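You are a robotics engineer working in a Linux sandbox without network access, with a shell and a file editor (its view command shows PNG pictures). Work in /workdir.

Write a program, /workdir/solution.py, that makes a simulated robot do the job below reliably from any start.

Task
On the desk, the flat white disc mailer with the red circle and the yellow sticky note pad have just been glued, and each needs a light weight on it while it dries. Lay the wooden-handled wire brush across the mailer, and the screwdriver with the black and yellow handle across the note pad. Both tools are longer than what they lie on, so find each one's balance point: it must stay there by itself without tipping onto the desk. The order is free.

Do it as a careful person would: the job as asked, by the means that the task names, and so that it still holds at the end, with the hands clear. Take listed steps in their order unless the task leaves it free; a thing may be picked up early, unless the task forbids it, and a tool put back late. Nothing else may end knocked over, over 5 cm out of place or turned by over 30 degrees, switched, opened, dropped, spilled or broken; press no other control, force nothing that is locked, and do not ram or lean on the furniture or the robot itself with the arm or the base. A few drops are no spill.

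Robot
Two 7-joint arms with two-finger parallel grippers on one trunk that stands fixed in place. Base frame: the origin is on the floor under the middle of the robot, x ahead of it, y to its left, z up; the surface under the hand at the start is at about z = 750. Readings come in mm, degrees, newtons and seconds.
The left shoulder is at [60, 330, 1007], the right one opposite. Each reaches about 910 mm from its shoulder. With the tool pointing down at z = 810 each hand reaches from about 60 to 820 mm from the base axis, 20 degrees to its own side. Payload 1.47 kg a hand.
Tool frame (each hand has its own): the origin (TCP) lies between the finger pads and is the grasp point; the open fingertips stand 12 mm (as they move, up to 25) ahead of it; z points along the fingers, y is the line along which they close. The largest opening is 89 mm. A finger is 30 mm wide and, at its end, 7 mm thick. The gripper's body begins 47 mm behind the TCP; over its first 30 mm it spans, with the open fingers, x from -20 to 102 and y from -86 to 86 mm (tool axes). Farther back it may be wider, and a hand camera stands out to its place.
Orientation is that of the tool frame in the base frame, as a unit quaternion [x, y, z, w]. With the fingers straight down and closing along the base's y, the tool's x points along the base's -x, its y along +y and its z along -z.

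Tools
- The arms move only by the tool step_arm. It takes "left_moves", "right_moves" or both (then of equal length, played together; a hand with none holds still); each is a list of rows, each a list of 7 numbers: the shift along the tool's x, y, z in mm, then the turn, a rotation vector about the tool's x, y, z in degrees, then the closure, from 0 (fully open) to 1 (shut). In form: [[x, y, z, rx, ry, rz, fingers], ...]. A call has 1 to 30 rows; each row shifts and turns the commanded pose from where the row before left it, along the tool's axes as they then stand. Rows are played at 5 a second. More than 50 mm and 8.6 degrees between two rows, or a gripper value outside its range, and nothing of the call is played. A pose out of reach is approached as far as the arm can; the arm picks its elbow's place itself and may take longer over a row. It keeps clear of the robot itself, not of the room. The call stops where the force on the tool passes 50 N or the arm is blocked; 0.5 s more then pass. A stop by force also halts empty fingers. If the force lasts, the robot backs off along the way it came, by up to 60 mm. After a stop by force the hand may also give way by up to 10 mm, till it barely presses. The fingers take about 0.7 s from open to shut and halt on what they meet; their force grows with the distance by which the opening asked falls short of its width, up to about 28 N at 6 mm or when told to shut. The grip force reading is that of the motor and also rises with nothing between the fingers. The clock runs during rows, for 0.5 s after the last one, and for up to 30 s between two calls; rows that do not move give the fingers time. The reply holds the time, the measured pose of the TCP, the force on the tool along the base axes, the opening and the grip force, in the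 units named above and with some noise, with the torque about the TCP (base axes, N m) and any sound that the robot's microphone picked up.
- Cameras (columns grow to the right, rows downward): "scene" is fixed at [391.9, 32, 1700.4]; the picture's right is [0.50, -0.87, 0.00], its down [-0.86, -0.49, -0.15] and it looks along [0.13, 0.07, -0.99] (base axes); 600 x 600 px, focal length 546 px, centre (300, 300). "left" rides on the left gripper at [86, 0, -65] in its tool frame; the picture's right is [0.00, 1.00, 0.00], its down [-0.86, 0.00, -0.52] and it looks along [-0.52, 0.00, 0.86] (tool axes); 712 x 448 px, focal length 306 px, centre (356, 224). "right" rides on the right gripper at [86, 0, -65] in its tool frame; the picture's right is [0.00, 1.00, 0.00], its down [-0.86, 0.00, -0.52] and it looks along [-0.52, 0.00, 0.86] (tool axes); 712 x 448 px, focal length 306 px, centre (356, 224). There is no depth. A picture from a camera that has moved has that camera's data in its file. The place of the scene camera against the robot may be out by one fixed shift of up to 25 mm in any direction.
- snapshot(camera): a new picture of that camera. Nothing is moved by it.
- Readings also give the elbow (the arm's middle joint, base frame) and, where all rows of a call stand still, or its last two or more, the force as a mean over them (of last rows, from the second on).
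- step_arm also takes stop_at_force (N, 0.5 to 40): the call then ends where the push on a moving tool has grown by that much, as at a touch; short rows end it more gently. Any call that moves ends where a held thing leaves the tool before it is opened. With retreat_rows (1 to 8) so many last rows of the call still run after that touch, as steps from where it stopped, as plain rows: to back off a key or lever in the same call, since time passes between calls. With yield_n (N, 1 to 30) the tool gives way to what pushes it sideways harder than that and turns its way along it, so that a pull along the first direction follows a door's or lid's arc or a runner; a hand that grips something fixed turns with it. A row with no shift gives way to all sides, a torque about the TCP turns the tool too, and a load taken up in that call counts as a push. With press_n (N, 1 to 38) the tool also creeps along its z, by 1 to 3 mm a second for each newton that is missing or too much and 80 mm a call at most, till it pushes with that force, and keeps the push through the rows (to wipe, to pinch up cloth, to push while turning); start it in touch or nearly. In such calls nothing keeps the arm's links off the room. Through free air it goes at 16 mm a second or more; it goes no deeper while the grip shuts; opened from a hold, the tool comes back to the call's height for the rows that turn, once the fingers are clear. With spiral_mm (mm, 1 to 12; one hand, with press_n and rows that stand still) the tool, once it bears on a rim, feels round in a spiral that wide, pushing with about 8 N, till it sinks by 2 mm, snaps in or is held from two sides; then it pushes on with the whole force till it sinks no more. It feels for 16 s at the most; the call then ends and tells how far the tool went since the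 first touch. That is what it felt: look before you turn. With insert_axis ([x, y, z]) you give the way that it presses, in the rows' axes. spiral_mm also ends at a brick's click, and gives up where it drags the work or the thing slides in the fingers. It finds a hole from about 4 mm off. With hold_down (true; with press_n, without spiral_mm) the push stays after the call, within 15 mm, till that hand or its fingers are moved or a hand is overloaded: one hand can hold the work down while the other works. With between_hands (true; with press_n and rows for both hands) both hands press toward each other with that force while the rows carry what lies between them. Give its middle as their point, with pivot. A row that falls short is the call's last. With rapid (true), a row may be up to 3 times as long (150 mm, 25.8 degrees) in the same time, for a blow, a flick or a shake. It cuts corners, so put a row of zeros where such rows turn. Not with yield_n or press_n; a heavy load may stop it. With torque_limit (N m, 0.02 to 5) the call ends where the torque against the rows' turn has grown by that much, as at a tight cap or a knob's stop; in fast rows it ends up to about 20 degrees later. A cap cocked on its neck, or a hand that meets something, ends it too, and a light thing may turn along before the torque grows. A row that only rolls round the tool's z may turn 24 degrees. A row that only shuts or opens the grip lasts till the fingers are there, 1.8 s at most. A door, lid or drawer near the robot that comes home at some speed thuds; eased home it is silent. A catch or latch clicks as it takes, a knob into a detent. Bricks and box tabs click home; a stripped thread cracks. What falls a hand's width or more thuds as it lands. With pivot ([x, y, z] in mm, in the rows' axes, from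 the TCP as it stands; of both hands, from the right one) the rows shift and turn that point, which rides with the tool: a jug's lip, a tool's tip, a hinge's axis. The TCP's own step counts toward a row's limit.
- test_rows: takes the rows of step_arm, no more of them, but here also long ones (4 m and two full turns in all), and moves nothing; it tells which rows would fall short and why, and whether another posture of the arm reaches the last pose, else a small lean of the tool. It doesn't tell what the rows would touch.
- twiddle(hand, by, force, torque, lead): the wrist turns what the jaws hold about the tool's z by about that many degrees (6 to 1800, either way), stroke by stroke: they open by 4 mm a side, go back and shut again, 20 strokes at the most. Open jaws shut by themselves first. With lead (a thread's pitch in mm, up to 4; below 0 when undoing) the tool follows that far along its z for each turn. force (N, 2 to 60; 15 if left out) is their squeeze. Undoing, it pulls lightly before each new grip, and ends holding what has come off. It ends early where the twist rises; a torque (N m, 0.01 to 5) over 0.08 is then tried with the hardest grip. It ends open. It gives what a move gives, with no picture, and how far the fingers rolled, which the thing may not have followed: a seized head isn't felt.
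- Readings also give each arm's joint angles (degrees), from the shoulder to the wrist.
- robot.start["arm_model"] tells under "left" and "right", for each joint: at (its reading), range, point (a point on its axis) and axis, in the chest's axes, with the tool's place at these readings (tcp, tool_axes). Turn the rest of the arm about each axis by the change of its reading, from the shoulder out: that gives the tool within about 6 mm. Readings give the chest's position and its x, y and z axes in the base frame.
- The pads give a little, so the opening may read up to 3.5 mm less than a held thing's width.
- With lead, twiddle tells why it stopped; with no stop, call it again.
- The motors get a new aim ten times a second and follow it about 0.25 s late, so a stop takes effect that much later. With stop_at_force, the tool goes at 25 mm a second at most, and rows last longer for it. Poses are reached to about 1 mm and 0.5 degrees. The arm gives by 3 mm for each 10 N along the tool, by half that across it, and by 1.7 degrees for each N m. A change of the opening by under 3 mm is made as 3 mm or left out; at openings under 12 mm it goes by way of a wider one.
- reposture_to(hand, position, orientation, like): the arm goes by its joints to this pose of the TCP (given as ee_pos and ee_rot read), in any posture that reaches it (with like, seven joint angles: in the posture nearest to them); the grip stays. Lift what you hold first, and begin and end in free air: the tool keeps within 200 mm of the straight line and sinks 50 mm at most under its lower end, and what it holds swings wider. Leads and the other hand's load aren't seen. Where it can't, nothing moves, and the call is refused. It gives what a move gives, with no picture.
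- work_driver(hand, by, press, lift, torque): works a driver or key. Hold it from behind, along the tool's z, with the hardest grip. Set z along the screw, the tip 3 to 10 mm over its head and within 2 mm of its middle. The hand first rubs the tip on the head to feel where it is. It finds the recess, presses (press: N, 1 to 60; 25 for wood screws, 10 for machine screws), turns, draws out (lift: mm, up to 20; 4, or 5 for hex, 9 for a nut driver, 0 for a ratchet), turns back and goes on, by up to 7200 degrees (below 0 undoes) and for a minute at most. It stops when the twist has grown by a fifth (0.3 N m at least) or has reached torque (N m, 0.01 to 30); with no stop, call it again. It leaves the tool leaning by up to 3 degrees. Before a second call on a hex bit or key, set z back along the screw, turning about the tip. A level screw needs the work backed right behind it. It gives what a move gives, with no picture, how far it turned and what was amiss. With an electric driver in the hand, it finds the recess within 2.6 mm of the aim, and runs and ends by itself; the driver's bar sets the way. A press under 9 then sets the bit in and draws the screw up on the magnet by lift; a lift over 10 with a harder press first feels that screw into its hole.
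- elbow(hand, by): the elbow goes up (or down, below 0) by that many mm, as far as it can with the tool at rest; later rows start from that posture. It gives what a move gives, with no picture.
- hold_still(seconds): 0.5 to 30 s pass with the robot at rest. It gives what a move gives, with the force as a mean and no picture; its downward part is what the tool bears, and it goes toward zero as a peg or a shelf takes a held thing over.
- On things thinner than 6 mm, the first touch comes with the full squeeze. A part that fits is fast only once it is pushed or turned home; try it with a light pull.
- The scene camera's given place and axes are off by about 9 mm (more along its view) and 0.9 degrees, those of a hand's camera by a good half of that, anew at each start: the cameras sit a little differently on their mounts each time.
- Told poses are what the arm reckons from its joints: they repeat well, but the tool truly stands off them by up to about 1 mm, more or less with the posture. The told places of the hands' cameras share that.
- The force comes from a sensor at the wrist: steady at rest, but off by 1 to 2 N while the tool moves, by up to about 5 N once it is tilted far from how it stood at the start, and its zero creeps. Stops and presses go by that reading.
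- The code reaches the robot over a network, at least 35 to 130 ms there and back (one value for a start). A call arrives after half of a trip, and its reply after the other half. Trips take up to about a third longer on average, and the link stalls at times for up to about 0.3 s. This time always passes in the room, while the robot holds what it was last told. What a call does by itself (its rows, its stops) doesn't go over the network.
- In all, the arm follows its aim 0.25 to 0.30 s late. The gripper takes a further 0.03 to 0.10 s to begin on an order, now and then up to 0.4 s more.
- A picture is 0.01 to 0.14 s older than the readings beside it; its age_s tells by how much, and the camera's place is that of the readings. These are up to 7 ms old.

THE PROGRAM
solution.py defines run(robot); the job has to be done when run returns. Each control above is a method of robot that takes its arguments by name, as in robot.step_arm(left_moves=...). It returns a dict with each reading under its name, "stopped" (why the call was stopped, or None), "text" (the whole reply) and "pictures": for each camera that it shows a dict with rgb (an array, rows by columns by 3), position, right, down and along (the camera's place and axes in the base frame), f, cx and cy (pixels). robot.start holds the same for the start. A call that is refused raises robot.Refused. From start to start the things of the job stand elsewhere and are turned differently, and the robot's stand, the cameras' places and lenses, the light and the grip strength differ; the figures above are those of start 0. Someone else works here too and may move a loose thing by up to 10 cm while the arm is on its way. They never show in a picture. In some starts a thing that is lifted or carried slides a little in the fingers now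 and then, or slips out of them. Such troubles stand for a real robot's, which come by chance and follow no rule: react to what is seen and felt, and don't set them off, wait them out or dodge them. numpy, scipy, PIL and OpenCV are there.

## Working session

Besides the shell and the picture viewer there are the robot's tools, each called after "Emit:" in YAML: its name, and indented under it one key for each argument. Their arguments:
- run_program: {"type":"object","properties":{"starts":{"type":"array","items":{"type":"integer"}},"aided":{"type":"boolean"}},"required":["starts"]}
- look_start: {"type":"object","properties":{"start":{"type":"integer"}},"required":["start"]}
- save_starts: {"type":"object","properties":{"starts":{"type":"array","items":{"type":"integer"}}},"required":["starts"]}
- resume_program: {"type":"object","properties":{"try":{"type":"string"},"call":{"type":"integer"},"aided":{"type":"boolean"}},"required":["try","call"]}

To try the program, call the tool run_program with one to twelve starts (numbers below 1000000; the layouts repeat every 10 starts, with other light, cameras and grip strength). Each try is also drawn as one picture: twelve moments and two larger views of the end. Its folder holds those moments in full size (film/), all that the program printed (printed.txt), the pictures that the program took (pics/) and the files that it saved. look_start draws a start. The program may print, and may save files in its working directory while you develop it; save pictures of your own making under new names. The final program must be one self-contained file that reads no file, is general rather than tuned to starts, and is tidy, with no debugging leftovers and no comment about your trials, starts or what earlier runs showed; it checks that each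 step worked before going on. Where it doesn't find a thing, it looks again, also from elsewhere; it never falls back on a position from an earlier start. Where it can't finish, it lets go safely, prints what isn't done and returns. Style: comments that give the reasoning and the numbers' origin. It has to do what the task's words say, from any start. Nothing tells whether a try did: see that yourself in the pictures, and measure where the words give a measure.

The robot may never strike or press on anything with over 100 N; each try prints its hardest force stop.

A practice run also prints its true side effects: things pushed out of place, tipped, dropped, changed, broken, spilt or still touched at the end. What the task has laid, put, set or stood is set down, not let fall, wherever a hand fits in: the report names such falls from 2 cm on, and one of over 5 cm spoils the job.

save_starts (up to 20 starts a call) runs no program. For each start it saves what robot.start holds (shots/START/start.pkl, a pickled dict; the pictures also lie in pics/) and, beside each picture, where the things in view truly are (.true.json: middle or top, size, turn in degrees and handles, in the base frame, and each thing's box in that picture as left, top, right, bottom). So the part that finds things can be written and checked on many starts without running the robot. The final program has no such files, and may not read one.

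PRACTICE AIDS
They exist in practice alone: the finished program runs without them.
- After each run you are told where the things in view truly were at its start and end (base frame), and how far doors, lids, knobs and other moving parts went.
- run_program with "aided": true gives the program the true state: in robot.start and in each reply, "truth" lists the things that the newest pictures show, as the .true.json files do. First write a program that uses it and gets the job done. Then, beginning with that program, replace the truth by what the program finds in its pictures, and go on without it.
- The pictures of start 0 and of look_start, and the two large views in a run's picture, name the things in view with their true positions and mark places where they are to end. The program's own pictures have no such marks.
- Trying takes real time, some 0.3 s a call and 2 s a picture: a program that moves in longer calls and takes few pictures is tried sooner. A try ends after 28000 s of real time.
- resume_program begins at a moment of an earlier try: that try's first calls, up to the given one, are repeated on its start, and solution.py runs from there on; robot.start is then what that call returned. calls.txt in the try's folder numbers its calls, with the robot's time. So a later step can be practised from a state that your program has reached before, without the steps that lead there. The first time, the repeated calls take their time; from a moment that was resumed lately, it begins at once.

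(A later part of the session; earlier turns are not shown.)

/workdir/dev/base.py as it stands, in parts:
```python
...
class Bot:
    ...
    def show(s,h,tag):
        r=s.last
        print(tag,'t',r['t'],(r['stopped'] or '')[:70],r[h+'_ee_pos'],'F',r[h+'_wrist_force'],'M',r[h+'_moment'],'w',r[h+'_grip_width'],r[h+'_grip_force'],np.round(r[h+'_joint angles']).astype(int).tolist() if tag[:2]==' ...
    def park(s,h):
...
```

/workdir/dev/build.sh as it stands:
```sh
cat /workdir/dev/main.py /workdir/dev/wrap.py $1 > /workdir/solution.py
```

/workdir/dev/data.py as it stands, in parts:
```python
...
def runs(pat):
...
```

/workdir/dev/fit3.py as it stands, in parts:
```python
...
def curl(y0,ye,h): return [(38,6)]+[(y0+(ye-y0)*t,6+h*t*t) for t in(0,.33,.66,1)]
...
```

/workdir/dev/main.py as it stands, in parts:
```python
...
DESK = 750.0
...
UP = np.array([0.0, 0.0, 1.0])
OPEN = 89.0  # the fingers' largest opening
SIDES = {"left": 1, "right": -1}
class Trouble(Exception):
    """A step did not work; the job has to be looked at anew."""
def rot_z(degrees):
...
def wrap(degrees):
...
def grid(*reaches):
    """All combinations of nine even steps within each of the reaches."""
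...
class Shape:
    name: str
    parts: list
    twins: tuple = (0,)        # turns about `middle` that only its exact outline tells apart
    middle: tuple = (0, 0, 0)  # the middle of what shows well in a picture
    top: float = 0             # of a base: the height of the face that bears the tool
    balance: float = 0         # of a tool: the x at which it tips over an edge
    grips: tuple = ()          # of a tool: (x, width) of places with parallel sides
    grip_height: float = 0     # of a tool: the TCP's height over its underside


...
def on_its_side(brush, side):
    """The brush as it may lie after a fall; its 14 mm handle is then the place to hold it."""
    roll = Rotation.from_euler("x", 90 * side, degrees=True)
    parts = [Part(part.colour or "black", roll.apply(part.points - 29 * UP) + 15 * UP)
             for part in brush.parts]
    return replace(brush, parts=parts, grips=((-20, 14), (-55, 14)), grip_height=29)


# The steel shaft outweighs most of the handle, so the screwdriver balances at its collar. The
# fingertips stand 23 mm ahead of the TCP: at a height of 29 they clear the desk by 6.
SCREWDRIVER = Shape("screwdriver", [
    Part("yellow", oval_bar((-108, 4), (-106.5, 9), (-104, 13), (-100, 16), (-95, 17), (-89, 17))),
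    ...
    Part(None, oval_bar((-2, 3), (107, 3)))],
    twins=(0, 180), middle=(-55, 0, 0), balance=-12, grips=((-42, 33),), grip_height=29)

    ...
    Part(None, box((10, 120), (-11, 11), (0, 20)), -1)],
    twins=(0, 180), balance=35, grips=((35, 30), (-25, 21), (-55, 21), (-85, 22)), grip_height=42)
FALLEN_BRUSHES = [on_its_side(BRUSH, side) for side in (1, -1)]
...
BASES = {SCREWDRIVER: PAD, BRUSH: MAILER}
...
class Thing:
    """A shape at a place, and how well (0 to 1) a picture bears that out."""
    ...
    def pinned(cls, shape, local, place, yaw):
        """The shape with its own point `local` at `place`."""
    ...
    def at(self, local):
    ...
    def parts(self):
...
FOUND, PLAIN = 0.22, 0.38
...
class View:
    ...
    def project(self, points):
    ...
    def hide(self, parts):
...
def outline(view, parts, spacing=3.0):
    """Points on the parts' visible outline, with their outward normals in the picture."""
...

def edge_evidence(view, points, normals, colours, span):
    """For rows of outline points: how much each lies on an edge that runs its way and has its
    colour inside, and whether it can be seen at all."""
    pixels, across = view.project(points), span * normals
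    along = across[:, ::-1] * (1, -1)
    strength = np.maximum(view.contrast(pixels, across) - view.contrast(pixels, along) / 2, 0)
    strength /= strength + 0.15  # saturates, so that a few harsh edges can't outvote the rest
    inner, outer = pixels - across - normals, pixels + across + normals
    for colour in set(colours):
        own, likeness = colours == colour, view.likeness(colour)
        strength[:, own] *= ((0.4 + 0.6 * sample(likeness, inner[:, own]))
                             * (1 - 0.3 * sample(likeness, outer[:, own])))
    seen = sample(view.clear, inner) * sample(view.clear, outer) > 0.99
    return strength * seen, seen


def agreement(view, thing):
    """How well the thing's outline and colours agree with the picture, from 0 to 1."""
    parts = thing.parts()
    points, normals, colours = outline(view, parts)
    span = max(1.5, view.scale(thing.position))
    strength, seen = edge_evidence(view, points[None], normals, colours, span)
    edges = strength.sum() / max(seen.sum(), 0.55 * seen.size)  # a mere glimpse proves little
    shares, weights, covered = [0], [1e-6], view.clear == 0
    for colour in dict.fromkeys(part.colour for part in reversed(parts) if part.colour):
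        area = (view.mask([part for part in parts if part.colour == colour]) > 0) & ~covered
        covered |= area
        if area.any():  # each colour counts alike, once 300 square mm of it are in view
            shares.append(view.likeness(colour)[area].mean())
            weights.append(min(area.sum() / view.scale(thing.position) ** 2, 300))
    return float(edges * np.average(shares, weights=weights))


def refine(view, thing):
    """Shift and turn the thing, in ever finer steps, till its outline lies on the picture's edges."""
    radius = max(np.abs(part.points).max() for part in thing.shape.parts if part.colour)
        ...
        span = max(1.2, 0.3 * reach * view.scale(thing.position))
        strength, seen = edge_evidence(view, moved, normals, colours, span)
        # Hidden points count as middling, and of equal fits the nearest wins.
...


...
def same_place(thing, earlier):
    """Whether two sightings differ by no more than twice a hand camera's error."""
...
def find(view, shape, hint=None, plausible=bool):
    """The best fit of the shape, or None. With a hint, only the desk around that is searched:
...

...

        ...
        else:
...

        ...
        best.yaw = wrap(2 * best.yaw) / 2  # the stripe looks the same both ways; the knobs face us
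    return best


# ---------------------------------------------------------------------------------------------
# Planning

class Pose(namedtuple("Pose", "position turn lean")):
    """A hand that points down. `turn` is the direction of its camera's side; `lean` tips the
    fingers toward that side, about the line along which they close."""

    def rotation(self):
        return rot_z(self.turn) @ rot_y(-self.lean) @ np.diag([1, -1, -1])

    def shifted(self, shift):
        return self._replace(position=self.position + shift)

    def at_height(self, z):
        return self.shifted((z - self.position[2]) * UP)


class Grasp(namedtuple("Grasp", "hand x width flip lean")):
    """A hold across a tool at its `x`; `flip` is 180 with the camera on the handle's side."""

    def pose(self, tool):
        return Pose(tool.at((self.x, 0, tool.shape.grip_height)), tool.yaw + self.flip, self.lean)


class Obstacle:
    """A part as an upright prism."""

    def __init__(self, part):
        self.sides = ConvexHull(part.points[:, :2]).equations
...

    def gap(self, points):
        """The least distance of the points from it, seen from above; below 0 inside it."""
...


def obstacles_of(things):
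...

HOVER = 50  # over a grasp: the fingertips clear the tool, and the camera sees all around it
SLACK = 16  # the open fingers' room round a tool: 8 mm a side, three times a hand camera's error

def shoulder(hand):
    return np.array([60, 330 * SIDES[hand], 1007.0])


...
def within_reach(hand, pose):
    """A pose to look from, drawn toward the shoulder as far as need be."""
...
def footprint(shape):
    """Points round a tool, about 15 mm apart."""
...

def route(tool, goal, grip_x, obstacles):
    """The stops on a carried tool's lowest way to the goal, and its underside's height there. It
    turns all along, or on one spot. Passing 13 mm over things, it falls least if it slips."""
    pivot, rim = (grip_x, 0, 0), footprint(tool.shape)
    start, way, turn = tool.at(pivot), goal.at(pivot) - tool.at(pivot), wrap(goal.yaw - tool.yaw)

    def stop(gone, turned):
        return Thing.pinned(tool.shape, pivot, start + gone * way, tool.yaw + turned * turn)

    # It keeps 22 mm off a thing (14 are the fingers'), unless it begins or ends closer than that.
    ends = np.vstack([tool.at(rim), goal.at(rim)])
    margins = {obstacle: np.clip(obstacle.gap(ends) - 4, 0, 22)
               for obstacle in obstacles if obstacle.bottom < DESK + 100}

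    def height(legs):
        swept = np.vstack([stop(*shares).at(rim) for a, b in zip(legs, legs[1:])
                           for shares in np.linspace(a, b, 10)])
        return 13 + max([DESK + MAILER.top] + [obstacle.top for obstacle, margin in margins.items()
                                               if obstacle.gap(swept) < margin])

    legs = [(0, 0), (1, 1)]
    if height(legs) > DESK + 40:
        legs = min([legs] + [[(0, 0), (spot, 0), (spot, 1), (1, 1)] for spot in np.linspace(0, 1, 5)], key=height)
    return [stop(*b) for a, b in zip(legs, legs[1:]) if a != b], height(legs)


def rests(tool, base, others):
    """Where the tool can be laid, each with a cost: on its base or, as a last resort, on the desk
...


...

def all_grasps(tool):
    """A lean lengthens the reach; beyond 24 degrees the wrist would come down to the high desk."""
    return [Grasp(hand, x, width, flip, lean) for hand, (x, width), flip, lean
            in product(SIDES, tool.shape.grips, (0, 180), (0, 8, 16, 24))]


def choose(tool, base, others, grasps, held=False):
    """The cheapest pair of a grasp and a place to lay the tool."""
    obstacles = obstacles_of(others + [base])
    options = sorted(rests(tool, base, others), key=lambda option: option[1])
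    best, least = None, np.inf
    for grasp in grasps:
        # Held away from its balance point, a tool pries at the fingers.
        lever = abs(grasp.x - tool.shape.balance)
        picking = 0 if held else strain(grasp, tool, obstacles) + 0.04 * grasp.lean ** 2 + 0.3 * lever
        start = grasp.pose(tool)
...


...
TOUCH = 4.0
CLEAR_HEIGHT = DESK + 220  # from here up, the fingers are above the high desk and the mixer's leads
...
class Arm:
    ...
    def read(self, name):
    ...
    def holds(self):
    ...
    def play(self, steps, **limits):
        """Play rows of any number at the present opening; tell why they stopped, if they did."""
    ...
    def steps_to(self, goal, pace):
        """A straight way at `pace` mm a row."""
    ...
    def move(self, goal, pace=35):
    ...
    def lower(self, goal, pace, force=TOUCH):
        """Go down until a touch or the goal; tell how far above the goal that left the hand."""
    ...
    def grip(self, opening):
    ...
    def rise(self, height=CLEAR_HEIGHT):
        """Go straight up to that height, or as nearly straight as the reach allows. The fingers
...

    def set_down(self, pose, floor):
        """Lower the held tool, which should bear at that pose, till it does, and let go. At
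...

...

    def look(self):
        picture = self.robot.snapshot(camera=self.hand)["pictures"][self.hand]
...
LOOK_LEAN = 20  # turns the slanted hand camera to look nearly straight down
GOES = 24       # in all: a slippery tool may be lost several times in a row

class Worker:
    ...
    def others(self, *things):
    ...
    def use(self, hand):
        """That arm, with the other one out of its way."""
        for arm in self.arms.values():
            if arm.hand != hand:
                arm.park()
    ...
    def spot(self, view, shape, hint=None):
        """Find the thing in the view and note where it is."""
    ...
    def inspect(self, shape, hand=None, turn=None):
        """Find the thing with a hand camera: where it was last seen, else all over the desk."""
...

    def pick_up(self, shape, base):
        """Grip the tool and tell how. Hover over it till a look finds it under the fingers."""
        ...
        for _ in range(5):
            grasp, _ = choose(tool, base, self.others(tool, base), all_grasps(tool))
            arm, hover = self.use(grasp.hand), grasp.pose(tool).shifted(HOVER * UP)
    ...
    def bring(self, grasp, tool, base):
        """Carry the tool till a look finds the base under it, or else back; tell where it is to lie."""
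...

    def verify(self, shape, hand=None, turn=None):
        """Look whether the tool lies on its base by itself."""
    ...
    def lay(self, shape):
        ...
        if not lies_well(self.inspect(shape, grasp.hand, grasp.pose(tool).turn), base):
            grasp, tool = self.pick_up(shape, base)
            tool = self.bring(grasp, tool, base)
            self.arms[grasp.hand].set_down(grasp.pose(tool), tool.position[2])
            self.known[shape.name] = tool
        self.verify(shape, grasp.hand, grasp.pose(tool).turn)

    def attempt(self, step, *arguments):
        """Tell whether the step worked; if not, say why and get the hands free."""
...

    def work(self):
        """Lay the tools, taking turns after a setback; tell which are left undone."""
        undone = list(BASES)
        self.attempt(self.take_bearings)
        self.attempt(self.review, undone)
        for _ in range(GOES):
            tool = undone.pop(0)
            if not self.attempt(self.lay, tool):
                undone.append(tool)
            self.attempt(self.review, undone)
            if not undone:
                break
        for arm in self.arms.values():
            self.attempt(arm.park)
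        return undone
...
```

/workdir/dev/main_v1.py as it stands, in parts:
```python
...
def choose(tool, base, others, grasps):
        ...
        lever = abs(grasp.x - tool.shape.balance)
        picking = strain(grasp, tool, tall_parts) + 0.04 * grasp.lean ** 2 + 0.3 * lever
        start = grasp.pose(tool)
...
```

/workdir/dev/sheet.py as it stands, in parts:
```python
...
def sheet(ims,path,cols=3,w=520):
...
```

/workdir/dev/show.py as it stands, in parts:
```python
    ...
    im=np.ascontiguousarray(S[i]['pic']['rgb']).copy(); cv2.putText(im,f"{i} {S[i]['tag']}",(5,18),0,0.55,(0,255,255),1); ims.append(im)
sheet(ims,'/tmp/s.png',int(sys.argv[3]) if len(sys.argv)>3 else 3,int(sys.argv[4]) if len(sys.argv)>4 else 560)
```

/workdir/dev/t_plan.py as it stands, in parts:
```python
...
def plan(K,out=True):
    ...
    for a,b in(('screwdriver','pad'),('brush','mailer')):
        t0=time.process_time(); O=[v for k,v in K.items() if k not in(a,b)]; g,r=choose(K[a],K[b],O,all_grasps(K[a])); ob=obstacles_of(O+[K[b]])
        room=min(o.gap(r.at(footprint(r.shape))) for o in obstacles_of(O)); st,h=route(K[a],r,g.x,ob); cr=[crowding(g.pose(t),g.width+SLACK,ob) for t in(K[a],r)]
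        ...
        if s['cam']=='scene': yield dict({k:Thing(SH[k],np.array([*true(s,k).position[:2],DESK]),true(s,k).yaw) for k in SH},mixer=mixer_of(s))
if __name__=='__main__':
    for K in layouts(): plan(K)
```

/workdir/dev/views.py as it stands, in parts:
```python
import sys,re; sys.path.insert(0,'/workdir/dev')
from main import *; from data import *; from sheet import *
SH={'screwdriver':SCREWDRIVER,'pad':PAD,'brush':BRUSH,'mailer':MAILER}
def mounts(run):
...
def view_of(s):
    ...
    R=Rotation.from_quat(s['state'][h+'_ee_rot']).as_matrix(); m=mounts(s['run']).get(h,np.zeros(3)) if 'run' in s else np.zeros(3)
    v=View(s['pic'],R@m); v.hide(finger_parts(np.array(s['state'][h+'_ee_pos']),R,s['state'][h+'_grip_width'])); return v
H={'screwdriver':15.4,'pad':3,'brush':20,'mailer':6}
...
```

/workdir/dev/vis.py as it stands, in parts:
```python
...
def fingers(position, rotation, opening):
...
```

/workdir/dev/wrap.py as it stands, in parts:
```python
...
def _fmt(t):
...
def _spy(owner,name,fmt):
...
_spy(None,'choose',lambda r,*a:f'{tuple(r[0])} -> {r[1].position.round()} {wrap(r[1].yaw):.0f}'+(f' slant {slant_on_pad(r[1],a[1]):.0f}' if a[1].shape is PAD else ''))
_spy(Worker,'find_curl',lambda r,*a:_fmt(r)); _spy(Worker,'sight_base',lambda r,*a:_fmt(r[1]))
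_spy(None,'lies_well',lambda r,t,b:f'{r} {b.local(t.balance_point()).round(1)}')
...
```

```bash
cd /workdir; cat > dev/t_sag.py <<'E'
import sys,time; sys.path.insert(0,'/workdir/dev')
from views import *
def sag(view, tool, x):
    points, normals, colours = outline(view, tool.parts(), 4.0)
    local = tool.local(points)
    lever = (local[:, 0] - x)
    steps = grid(2, 0.02, 14, 0.2) + (0, 0, 10.5, 0)
    shifts = np.stack([0 * steps[:, :1] * lever, steps[:, :1] + steps[:, 1:2] * lever, -steps[:, 2:3] - steps[:, 3:] * lever], -1)
    strength, seen = edge_evidence(view, tool.at(local + shifts), normals, colours, 2.5)
    sc = np.where(seen, strength, 0.15).mean(1)
    nominal = (np.abs(steps[:,2])<4)&(np.abs(steps[:,3])<0.01)
    return steps[sc.argmax()], sc.max(), sc[nominal].max(), sc[~nominal].max()
def held(pat):
  for s in runs(pat):
    h=s['cam']
    if h=='scene': continue
    w=s['state'][h+'_grip_width']
    if not 2<w<36 or s['state'][h+'_grip_force']<10: continue
    P=np.array(s['state'][h+'_ee_pos']); R=Rotation.from_quat(s['state'][h+'_ee_rot']).as_matrix()
    k=min(('screwdriver','brush'),key=lambda k:np.linalg.norm(np.subtract(s['truth'][NAMES[k]]['centre'],P)) if NAMES[k] in s['truth'] else 1e9); u=s['truth'][NAMES[k]]
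    turn=np.degrees(np.arctan2(R[1,0],R[0,0])); flip=0 if abs(wrap(turn-u['yaw']))<90 else 180
    sh=SH[k]
    if k=='brush' and w<16: sh=FALLEN_BRUSHES[0] if ((np.array(u['centre'])-P)@rot_z(turn+flip))[1]>0 else FALLEN_BRUSHES[1]
    x=-42 if k=='screwdriver' else 35 if w>27 else -25 if w>16 else -20
    t=Thing.pinned(sh,(x,0,sh.grip_height if s['run'][:3]!='008' else 31),P,turn+flip)
    yield s,t,x,flip,u
if __name__=='__main__':
  for s,t,x,flip,u in held(sys.argv[1]):
    t0=time.process_time(); r=sag(view_of(s),t,x)
    print(s['id'],t.shape.name[:4],x,flip,'true',t.local(np.array(u['centre'])).round(),u['tilt'],'|',r[0].round(2),'%.2f nom %.2f other %.2f'%r[1:],'%.2fs'%(time.process_time()-t0))
E
python3 dev/t_sag.py '00[6-9]*' 2>&1 | head -70
```

```text
006_start0:9 scre -42 180 true [ 1. -0. 16.] 1 | [-0.5  -0.02  0.    0.05] 0.35 nom 0.28 other 0.35 0.38s
006_start0:10 scre -42 180 true [ 2. -1. 15.] 2 | [-1.   -0.02  0.    0.05] 0.37 nom 0.28 other 0.37 0.30s
006_start0:11 scre -42 180 true [ 2.  0. 16.] 1 | [-1.   -0.02  0.    0.05] 0.36 nom 0.26 other 0.36 0.25s
006_start0:12 scre -42 180 true [ 3. -1. 16.] 2 | [-0.5  -0.02  0.    0.05] 0.37 nom 0.28 other 0.37 0.25s
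006_start0:13 scre -42 180 true [ 2. -1. 16.] 1 | [-1.   -0.02  0.    0.1 ] 0.35 nom 0.27 other 0.35 0.24s
006_start0:19 wire 35 0 true [ 3. -1. 20.] 0 | [0.5 0.  3.5 0. ] 0.29 nom 0.29 other 0.28 0.54s
006_start1:8 scre -42 0 true [ 6.  1. 16.] 1 | [1.5  0.01 7.   0.15] 0.34 nom 0.30 other 0.34 0.31s
006_start1:14 wire 35 180 true [ 7.  0. 19.] 0 | [-1.50e+00 -1.00e-02  1.05e+01  0.00e+00] 0.28 nom 0.26 other 0.28 0.44s
007_start2:14 scre -42 180 true [ 7.  1. 16.] 2 | [ 0.5  -0.02 -3.5   0.1 ] 0.27 nom 0.24 other 0.27 0.24s
007_start2:24 wire -25 0 true [ 3.  1. 20.] 0 | [ 1.5  -0.02  3.5  -0.05] 0.29 nom 0.28 other 0.29 0.42s
007_start3:9 scre -42 180 true [-0. -2. 14.] 0 | [ 0.   -0.02  3.5   0.05] 0.36 nom 0.33 other 0.36 0.25s
007_start3:15 wire 35 0 true [ 3.  0. 19.] 0 | [ 0.5  -0.01  3.5  -0.05] 0.29 nom 0.29 other 0.29 0.39s
007_start3:17 wire 35 0 true [ 3.  1. 19.] 0 | [ 1.   -0.01  3.5   0.  ] 0.29 nom 0.29 other 0.29 0.43s
007_start4:8 scre -42 180 true [-1. -0. 15.] 11 | [ 1.   -0.01  0.    0.05] 0.39 nom 0.37 other 0.39 0.28s
007_start4:30 wire 35 0 true [ 3.  0. 19.] 0 | [-1.5   0.    0.   -0.05] 0.32 nom 0.30 other 0.32 0.37s
007_start5:9 scre -42 0 true [ 5.  1. 16.] 1 | [-0.5  -0.01  7.    0.15] 0.26 nom 0.21 other 0.26 0.21s
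007_start5:15 wire 35 0 true [ 2.  1. 20.] 0 | [-1.    0.01  7.   -0.15] 0.33 nom 0.32 other 0.33 0.35s
007_start6:8 scre -42 0 true [ 5. -1. 15.] 2 | [ 0.   -0.02  7.    0.15] 0.32 nom 0.22 other 0.32 0.23s
007_start6:14 wire 35 180 true [ 8.  0. 19.] 0 | [-0.5   0.01  3.5  -0.05] 0.29 nom 0.28 other 0.29 0.54s
007_start7:8 scre -42 180 true [ 0.  0. 15.] 1 | [ 0.5  -0.01  3.5   0.  ] 0.33 nom 0.33 other 0.33 0.25s
007_start7:14 wire 35 0 true [ 5. -0. 19.] 0 | [ 1.    0.    3.5  -0.05] 0.33 nom 0.33 other 0.33 0.55s
007_start8:8 scre -42 180 true [ 2. -1. 15.] 1 | [ 0.   -0.02  0.    0.05] 0.32 nom 0.30 other 0.32 0.35s
007_start8:14 wire 35 0 true [ 2.  0. 20.] 0 | [-1.  0.  0.  0.] 0.34 nom 0.34 other 0.32 0.55s
007_start9:8 scre -42 0 true [ 5.  0. 15.] 1 | [ 2.   -0.01  7.    0.1 ] 0.34 nom 0.27 other 0.34 0.33s
007_start9:14 wire 35 180 true [ 8.  0. 20.] 0 | [-1.    0.01  3.5  -0.05] 0.31 nom 0.29 other 0.31 0.54s
009_start11:13 wire 35 180 true [-3.  1. 20.] 0 | [ 0.5  -0.01  3.5  -0.05] 0.35 nom 0.33 other 0.35 0.47s
009_start11:20 scre -42 0 true [-1.  1. 15.] 1 | [0.   0.01 0.   0.05] 0.33 nom 0.28 other 0.33 0.21s
009_start12:9 scre -42 180 true [-1.  0. 15.] 8 | [1.  0.  3.5 0. ] 0.37 nom 0.37 other 0.36 0.23s
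009_start12:10 scre -42 180 true [-0.  0. 14.] 8 | [0.5  0.01 3.5  0.  ] 0.36 nom 0.36 other 0.34 0.27s
009_start12:20 wire -20 0 true [-0. 10. 15.] 86 | [ 0.5  -0.02 17.5  -0.1 ] 0.21 nom 0.17 other 0.21 0.49s
009_start13:19 scre -42 180 true [-0. -1. 15.] 1 | [-0.5  -0.01  3.5   0.05] 0.37 nom 0.37 other 0.37 0.32s
009_start13:20 scre -42 180 true [-0. -0. 14.] 2 | [ 0.   -0.01  3.5   0.05] 0.35 nom 0.34 other 0.35 0.27s
009_start13:31 wire -20 0 true [29.  9. -2.] 89 | [ 5.00e-01 -2.00e-02  2.45e+01  1.50e-01] 0.21 nom 0.16 other 0.21 0.73s
009_start13:32 wire -20 0 true [29. 10. -1.] 89 | [ 1.00e+00 -2.00e-02  2.45e+01  1.50e-01] 0.25 nom 0.17 other 0.25 0.71s
009_start13:33 wire -20 0 true [30.  9. -1.] 89 | [ 1.00e+00 -2.00e-02  2.45e+01  5.00e-02] 0.24 nom 0.15 other 0.24 0.67s
009_start13:34 wire -20 0 true [29.  9.  2.] 89 | [ 1.00e+00 -2.00e-02  2.45e+01  0.00e+00] 0.23 nom 0.15 other 0.23 0.67s
009_start13:35 wire -20 0 true [29.  9. -2.] 90 | [ 1.00e+00 -2.00e-02  2.45e+01  5.00e-02] 0.27 nom 0.18 other 0.27 0.70s
009_start13:41 wire -20 0 true [-7.  9. 15.] 87 | [ 0.5  -0.02 17.5  -0.1 ] 0.25 nom 0.20 other 0.25 0.65s
009_start14:11 scre -42 180 true [ 2.  0. 15.] 1 | [-1.    0.01  0.    0.1 ] 0.39 nom 0.31 other 0.39 0.26s
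009_start14:12 scre -42 180 true [ 1.  1. 14.] 1 | [-0.5  0.   0.   0.1] 0.37 nom 0.31 other 0.37 0.26s
009_start14:18 wire 35 0 true [-0. -0. 20.] 0 | [1.   0.01 0.   0.  ] 0.29 nom 0.29 other 0.27 0.64s
009_start15:10 scre -42 0 true [-3.  1. -9.] 11 | [5.0e-01 2.0e-02 2.1e+01 1.0e-01] 0.32 nom 0.14 other 0.32 0.35s
009_start15:11 scre -42 0 true [ -3.   1. -10.] 12 | [ 1.00e+00 -1.00e-02  2.45e+01 -1.50e-01] 0.29 nom 0.13 other 0.29 0.24s
009_start15:21 scre -42 0 true [-1. -1. 15.] 2 | [ 0.5  -0.01  0.    0.05] 0.31 nom 0.23 other 0.31 0.26s
009_start16:9 scre -42 0 true [-1.  1. 13.] 4 | [1.   0.02 0.   0.  ] 0.21 nom 0.21 other 0.21 0.31s
009_start16:16 wire 35 180 true [-4. -0. 20.] 1 | [ 1.    0.01  3.5  -0.05] 0.34 nom 0.29 other 0.34 0.54s
009_start19:9 scre -42 0 true [ 0. -1. 14.] 2 | [ 1.   -0.01  3.5   0.1 ] 0.33 nom 0.27 other 0.33 0.33s
009_start19:15 wire 35 180 true [-2. -0. 20.] 0 | [-1.    0.01  3.5  -0.05] 0.34 nom 0.29 other 0.34 0.54s
009_start20:9 scre -42 180 true [-1. -0. 15.] 3 | [ 0.   -0.02  3.5   0.05] 0.42 nom 0.41 other 0.42 0.35s
009_start20:10 scre -42 180 true [-1. -1. 15.] 2 | [ 0.   -0.02  3.5   0.05] 0.42 nom 0.41 other 0.42 0.31s
009_start20:22 wire 35 0 true [ 5. -1. 20.] 14 | [ 0.5   0.01 -3.5  -0.2 ] 0.36 nom 0.27 other 0.36 0.49s
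```

```bash
cd /workdir; cat > /tmp/a.py <<'E'
import sys; sys.path.insert(0,'/workdir/dev')
from data import *; from sheet import *
ims=[]
for r,ids in (('009_start13',(19,20)),('009_start15',(21,10)),('007_start3',(15,17)),('009_start11',(13,)),('007_start2',(24,)),('009_start16',(9,))):
    S=list(runs(r))
    for i in ids:
        im=S[i]['pic']['rgb'].copy(); cv2.putText(im,S[i]['id'],(5,18),0,0.55,(0,255,255),1); ims.append(im)
sheet(ims,'/tmp/s.png',3,600)
E
python3 /tmp/a.py
```

```text
(no output)
```

View /tmp/s.png

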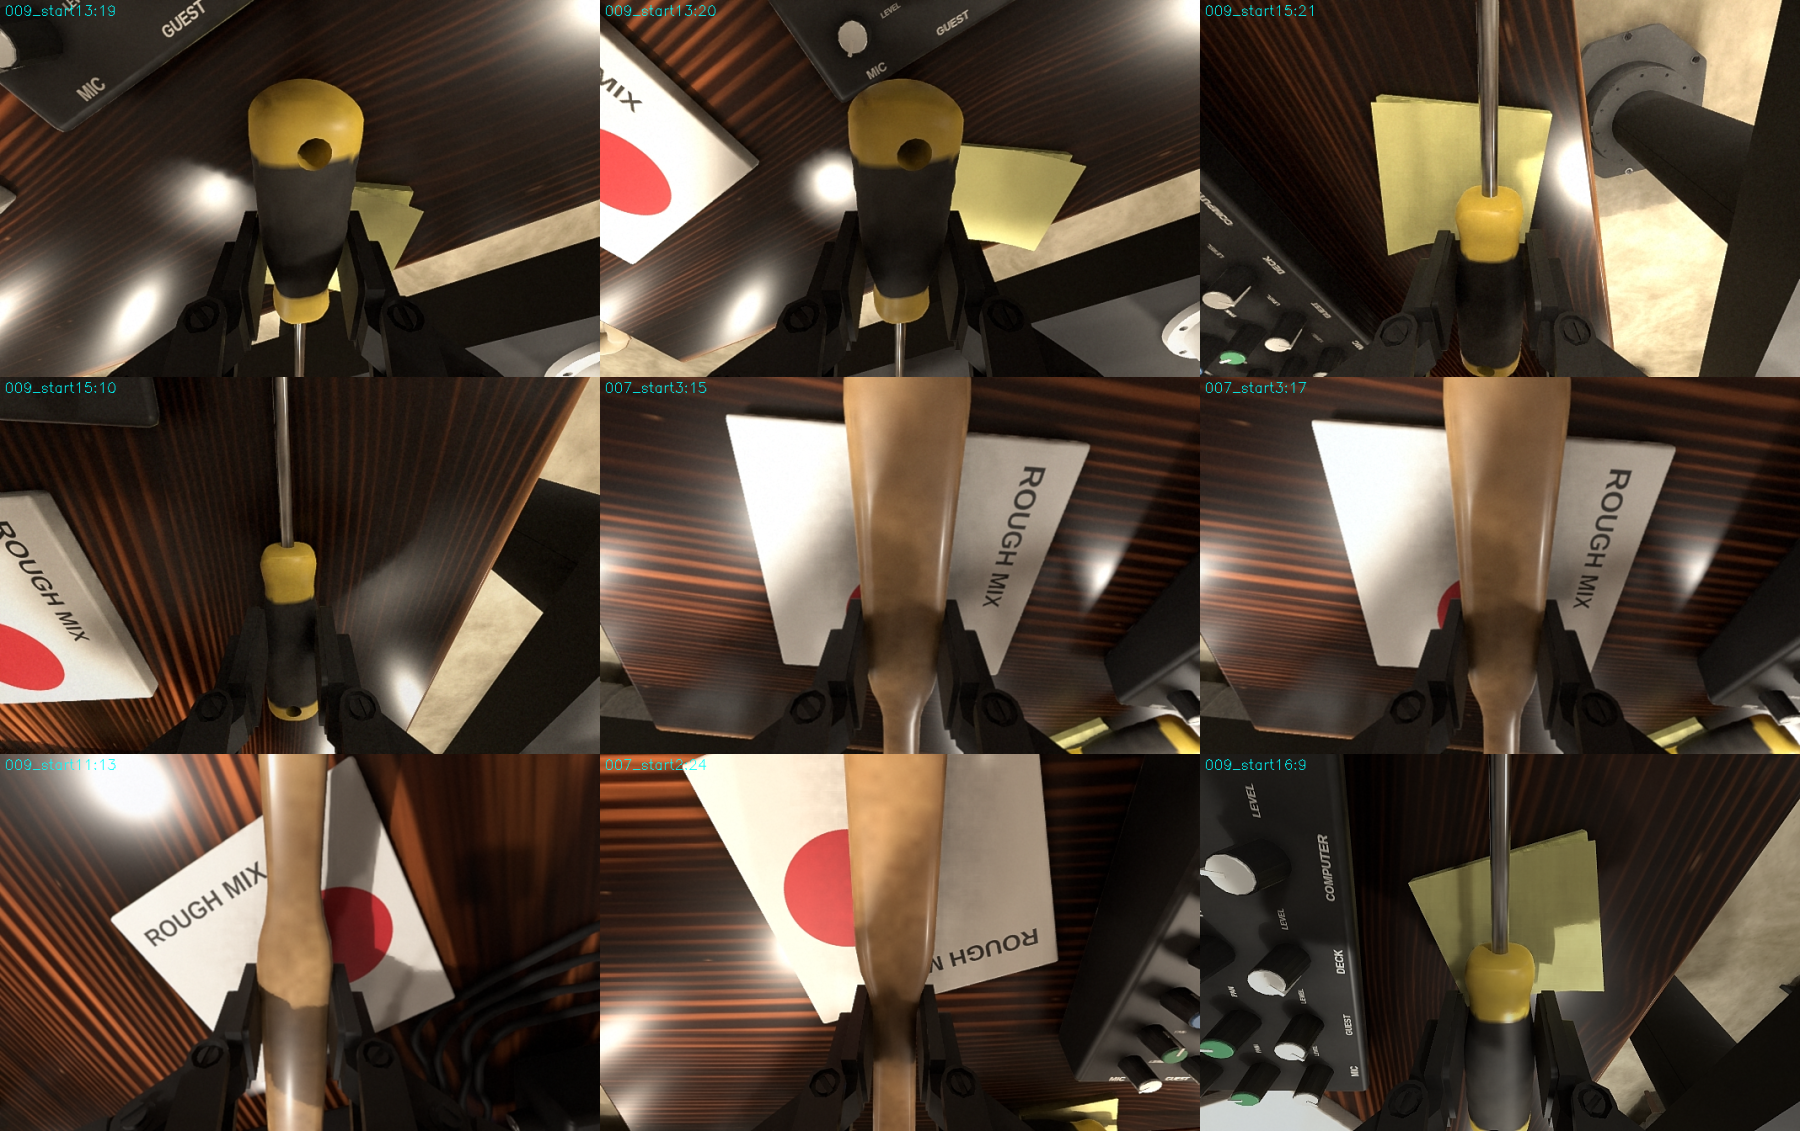

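```bash
cd /workdir; cat > /tmp/e.py <<'E'
import re
s=open('dev/main.py').read()
def rep(a,b,n=1):
    global s
    assert s.count(a)==n,(a,s.count(a)); s=s.replace(a,b)
def between(a,b,new):
    global s
    i=s.index(a); j=s.index(b,i); s=s[:i]+new+s[j:]
rep('''    grip_height: float = 0     # of a tool: the TCP's height over its underside
''','')
rep(', grips=((-20, 14), (-55, 14)), grip_height=29)',', grips=((-20, 14), (-55, 14)))')
rep('''balances at its collar. The
# fingertips stand 23 mm ahead of the TCP: at a height of 29 they clear the desk by 6.
''','''balances at its collar.
''')
rep('grips=((-42, 33),), grip_height=29)','grips=((-42, 33),))')
rep('(-85, 22)), grip_height=42)','(-85, 22)))')
rep('''def edge_evidence(view, points, normals, colours, span):
    """For rows of outline points: how''','''def edge_evidence(view, pixels, normals, colours, span):
    """For rows of outline pixels: how''')
rep('''    pixels, across = view.project(points), span * normals
''','''    across = span * normals
''')
rep('edge_evidence(view, points[None], normals','edge_evidence(view, view.project(points[None]), normals')
rep('edge_evidence(view, moved, normals','edge_evidence(view, view.project(moved), normals')
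rep('''    return best


# ---------------------------------------------------------------------------------------------
# Planning
''','''    return best


class SlideWatch:
    """A held tool stands still in the hand camera's pictures, unless it slides in the fingers."""

    def __init__(self, view, tool):
        """Note its edges as they show in the view, and where each possible slide would take them."""
        points, normals, colours = outline(view, tool.parts(), 1.5)
        # Each point goes to the best edge within 8 pixels, so that the model's errors drop out.
        nudges = np.arange(-8, 8.5, 0.5)
        strength, _ = edge_evidence(view, view.project(points) + nudges[:, None, None] * normals,
                                    normals, colours, 1.5)
        nudge, plain = nudges[strength.argmax(0), None] * normals, strength.max(0) >= 0.3 * strength.max()
        drop, slope = np.array(list(product(range(-4, 30), np.arange(-0.24, 0.25, 0.015)))).T[..., None]

        def slid(spots):
            return spots - (drop + slope * (tool.local(spots)[:, 0] - tool.shape.balance))[..., None] * UP

        self.edges = (view.project(slid(points)) + nudge)[:, plain], normals[plain], colours[plain]
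        self.sags = tool.position[2] - slid(np.vstack([part.points for part in tool.parts()]))[..., 2].min(1)

    def sag(self, view):
        """By how much the tool's lowest point has sunk."""
        strength, _ = edge_evidence(view, *self.edges, 1.5)
        return self.sags[strength.mean(1).argmax()]


# ---------------------------------------------------------------------------------------------
# Planning
''')
between('class Grasp(','class Obstacle','''class Grasp(namedtuple("Grasp", "hand x width flip lean height")):
    """A hold across a tool at its `x`, with the TCP `height` over its underside; `flip` is 180
    with the camera on the handle's side."""

    def pose(self, tool):
        return Pose(tool.at((self.x, 0, self.height)), tool.yaw + self.flip, self.lean)


''')
between('HOVER = 50','def shoulder','''# The fingertips stand 23 mm ahead of the TCP, so at this height they clear the desk by 6. Held
# that deep and carried low, a brush that slips down stays upright between the fingers.
GRIP_HEIGHT = 29
HEADROOM = 10  # between a carried tool and what it passes over
BERTH = 22     # between a carried tool and what it passes by: room for the opened fingers
HOVER = 60     # over a grasp: the fingertips clear the tool, and the camera sees all around it
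SLACK = 16     # the open fingers' room round a tool: 8 mm a side, three times a hand camera's error


''')
between('def route(','def rests(','''def route(tool, goal, grip_x, obstacles):
    """A carried tool's lowest way to the goal, and its underside's height on it. It turns all
    along, or on one spot. Each leg is a list of stops between which no part moves over 25 mm."""
    pivot, rim = (grip_x, 0, 0), footprint(tool.shape)
    start, way, turn = tool.at(pivot), goal.at(pivot) - tool.at(pivot), wrap(goal.yaw - tool.yaw)
    travels = np.linalg.norm(way), np.radians(abs(turn)) * np.abs(rim - pivot).max()
    ends = np.vstack([tool.at(rim), goal.at(rim)])
    # The berth is narrower for a thing that the tool begins or ends close to.
    berths = {obstacle: np.clip(obstacle.gap(ends) - 4, 0, BERTH)
              for obstacle in obstacles if obstacle.bottom < DESK + 100}

    def through(*corners):
        """The corners are pairs of the share of the way gone and the share of the turn made."""
        legs = [[Thing.pinned(tool.shape, pivot, start + gone * way, tool.yaw + turned * turn)
                 for gone, turned in np.linspace(a, b, int(np.subtract(b, a) @ travels / 25) + 2)[1:]]
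                for a, b in zip(corners, corners[1:]) if a != b]
        swept = np.vstack([ends] + [stop.at(rim) for leg in legs for stop in leg])
        tops = [obstacle.top for obstacle, berth in berths.items() if obstacle.gap(swept) < berth]
        return legs, max(tops, default=DESK) + HEADROOM

    routes = [through((0, 0), (1, 1))]
    if routes[0][1] > DESK + 30:  # over more than the bases
        routes += [through((0, 0), (spot, 0), (spot, 1), (1, 1)) for spot in np.linspace(0, 1, 5)]
    return min(routes, key=lambda option: option[1])


''')
rep('Grasp(hand, x, width, flip, lean) for','Grasp(hand, x, width, flip, lean, GRIP_HEIGHT) for')
between('def all_grasps','    best, least = None','''def all_grasps(tool):
    """A lean lengthens the reach; beyond 24 degrees the wrist would come down to the high desk."""
    return [Grasp(hand, x, width, flip, lean, GRIP_HEIGHT) for hand, (x, width), flip, lean
            in product(SIDES, tool.shape.grips, (0, 180), (0, 8, 16, 24))]


def choose(tool, base, others):
    """The cheapest pair of a grasp and a place to lay the tool."""
    obstacles = obstacles_of(others + [base])
    options = sorted(rests(tool, base, others), key=lambda option: option[1])
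''')
rep('for grasp in grasps:','for grasp in all_grasps(tool):')
rep('picking = 0 if held else strain','picking = strain')
between('    def set_down(','    def look(self)','''    def set_down(self, height):
        """Lower the held tool, which should bear with the TCP at that height, till it does, and
        let go. At 1.2 mm a row the stop's delay adds no more than about 5 N."""
        # A tool that has slid askew touches early. 10 N then turn it level between the fingers.
        for force in (TOUCH, 10):
            if self.holds() and self.pose().position[2] > height + 4:
                self.lower(self.pose().at_height(height - 4), pace=1.2, force=force)
        # Wider than 4 mm a side, the fingers would meet the pad's curl.
        self.grip(min(OPEN, self.read("grip_width") + 8))
        self.play(self.steps_to(self.pose().shifted(HOVER * UP), 8))

    def get_free(self):
        """After trouble: set down whatever is still held, where it is."""
        if self.holds():
            self.set_down(DESK + GRIP_HEIGHT)

''')
between('    def pick_up(','    def verify(','''    def reach_for(self, shape, base):
        """Hover over the tool till two looks agree on its place. Tell how to grip it, where it is
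        and where to lay it."""
        tool, agreed = self.known[shape.name], False
        for _ in range(6):
            grasp, place = choose(tool, base, self.others(tool, base))
            arm, hover = self.use(grasp.hand), grasp.pose(tool).shifted(HOVER * UP)
            if np.linalg.norm((arm.pose().position - hover.position)[:2]) > 150:
                arm.rise()
                arm.move(within_reach(arm.hand, hover.at_height(CLEAR_HEIGHT)))
            arm.opening = grasp.width + SLACK
            arm.move(hover, pace=25)
            if agreed:
                return grasp, tool, place
            seen = self.spot(arm.look(), shape, tool) or self.inspect(shape, arm.hand, hover.turn)
            tool, agreed = seen, same_place(seen, tool) and seen.shape is tool.shape
        raise Trouble(f"the {shape.name} is seen in another place at every look")

    def take_hold(self, grasp, tool):
        """Come down round the tool and grip it; tell the grasp as it came out."""
        arm = self.arms[grasp.hand]
        short = arm.lower(grasp.pose(tool), pace=5)
        if short > 8:  # higher, the pads would miss the screwdriver's widest part
            raise Trouble(f"the fingers met something on the way down to the {tool.shape.name}")
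        if arm.readings["stopped"]:  # a finger stands on a base, and reaches 2 mm farther as it shuts
            grasp = grasp._replace(height=grasp.height + short + 3)
            arm.move(grasp.pose(tool))
        arm.grip(0)
        if abs(arm.read("grip_width") - grasp.width) > 5:
            raise Trouble(f"the fingers did not close on the {tool.shape.name} as planned")
        return grasp

    def has_moved(self, base, view):
        """Whether the view shows the base plainly elsewhere. That it doesn't show means nothing,
        since a held tool may hide it."""
        staying = refine(view, base).score
        seen = staying < PLAIN and find(view, base.shape, base, self.plausible)
        return seen and seen.score > max(PLAIN, 1.5 * staying)

    def carry(self, grasp, tool, goal, base):
        """Take the held tool to above the goal. One that has slid down in the fingers would shove
        light things along without that being felt, so near them it is looked at after each step."""
        arm, rim, obstacles = self.arms[grasp.hand], footprint(tool.shape), obstacles_of(self.others(tool))
        legs, height = route(tool, goal, grasp.x, obstacles)
        watch = SlideWatch(arm.look(), tool)
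        for leg in [[tool]] + legs:
            halts = [stop for stop, after in zip(leg, leg[1:]) if any(
                obstacle.top < height and obstacle.gap(after.at(rim)) < BERTH for obstacle in obstacles)]
            for stop in halts + leg[-1:]:
                lifted = replace(stop, position=np.array([*stop.position[:2], height]))
                arm.move(grasp.pose(lifted), pace=7 if stop is tool else 14)
                self.known[tool.shape.name] = stop
                view = arm.look()
                if abs(arm.read("grip_width") - grasp.width) > 5 or watch.sag(view) > HEADROOM - 4:
                    raise Trouble(f"the {tool.shape.name} slid in the fingers")
                view.hide(lifted.parts())
                if self.has_moved(base, view):
                    raise Trouble(f"the {base.shape.name} has moved")

''')
rep('choose(tool, base, self.others(tool, base), all_grasps(tool))','choose(tool, base, self.others(tool, base))')
rep('''            grasp, tool = self.pick_up(shape, base)
            tool = self.bring(grasp, tool, base)
            self.arms[grasp.hand].set_down(grasp.pose(tool), tool.position[2])
            self.known[shape.name] = tool
''','''            grasp, tool, place = self.reach_for(shape, base)
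            grasp = self.take_hold(grasp, tool)
            self.carry(grasp, tool, place, base)
            self.arms[grasp.hand].set_down(place.position[2] + grasp.height)
            tool = self.known[shape.name] = place
''')
between('    def work(self)','        for arm in self.arms.values():\n            self.attempt(arm.park)','''    def work(self):
        """Lay the tools; tell which are left undone. They take turns after three goes, as one may
        be in the other's way."""
        undone = list(BASES)
        self.attempt(self.take_bearings)
        self.attempt(self.review, undone)
        for go in range(GOES):
            tool = undone[go // 3 % len(undone)]
            if self.attempt(self.lay, tool):
                undone.remove(tool)
            self.attempt(self.review, undone)
            if not undone:
                break
''')
rep('GOES = 24 ','GOES = 18 ')
open('dev/main.py','w').write(s)
w=open('dev/wrap.py').read()
w=w.replace("; _spy(Worker,'sight_base',lambda r,*a:_fmt(r[1]))","; _spy(Worker,'has_moved',lambda r,*a:str(r))\n_spy(SlideWatch,'sag',lambda r,*a:f'{r:.1f}')")
open('dev/wrap.py','w').write(w)
E
python3 /tmp/e.py && sh dev/build.sh && sed -i 's/,O,all_grasps(K\[a\]))/,O)/' dev/t_plan.py && python3 dev/t_plan.py
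```

```text
scr l (-42, 33, 180, 0, 29) turn 49 legs 1 h 16 room 43 crowd 0 0 slant 5 [-6. 13.] 0.3s | bru l (35, 30, 0, 8, 29) turn 0 legs 1 h 22 room 75 crowd 0 0  [0. 0.] 0.3s | 
scr r (-42, 33, 0, 0, 29) turn -13 legs 3 h 16 room 74 crowd 0 0 slant 5 [ 6. 13.] 0.8s | bru r (35, 30, 180, 8, 29) turn 4 legs 1 h 22 room 60 crowd 0 0  [0. 0.] 0.3s | 
scr l (-42, 33, 180, 0, 29) turn -76 legs 2 h 16 room 35 crowd 0 0 slant 5 [-6. 13.] 0.5s | bru l (-25, 21, 0, 16, 29) turn -1 legs 1 h 22 room 89 crowd 0 0  [0. 0.] 0.4s | 
scr l (-42, 33, 180, 0, 29) turn 60 legs 1 h 16 room 21 crowd 0 0 slant 5 [-6. 13.] 0.6s | bru l (35, 30, 0, 0, 29) turn -1 legs 1 h 22 room 110 crowd 0 0  [0. 0.] 0.1s | 
scr r (-42, 33, 180, 0, 29) turn 30 legs 1 h 16 room 62 crowd 0 0 slant 5 [-6. 13.] 0.3s | bru l (35, 30, 0, 16, 29) turn 3 legs 1 h 22 room 116 crowd 0 0  [0. 0.] 0.2s | 
scr l (-42, 33, 0, 0, 29) turn -7 legs 1 h 16 room 15 crowd 0 0 slant 5 [-6. 13.] 0.3s | bru l (35, 30, 0, 0, 29) turn -14 legs 1 h 22 room 27 crowd 0 0  [0. 0.] 0.3s | 
scr r (-42, 33, 0, 0, 29) turn -156 legs 2 h 22 room 22 crowd 0 0 slant 15 [ 6. 13.] 0.7s | bru l (35, 30, 180, 0, 29) turn -1 legs 1 h 22 room 127 crowd 0 0  [0. 0.] 0.2s | 
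scr l (-42, 33, 180, 0, 29) turn 38 legs 1 h 28 room 45 crowd 0 0 slant 15 [ 6. 13.] 0.5s | bru l (35, 30, 0, 8, 29) turn -1 legs 1 h 22 room 98 crowd 0 0  [0. 0.] 0.2s | 
scr r (-42, 33, 180, 0, 29) turn -60 legs 1 h 16 room 54 crowd 0 0 slant 15 [-6. 13.] 0.4s | bru l (35, 30, 0, 0, 29) turn 0 legs 1 h 22 room 129 crowd 0 0  [0. 0.] 0.2s | 
scr r (-42, 33, 0, 0, 29) turn -158 legs 2 h 22 room 17 crowd 0 0 slant 42 [ 4. 12.] 0.6s | bru l (35, 30, 180, 0, 29) turn -1 legs 1 h 22 room 131 crowd 0 0  [0. 0.] 0.2s | 
```

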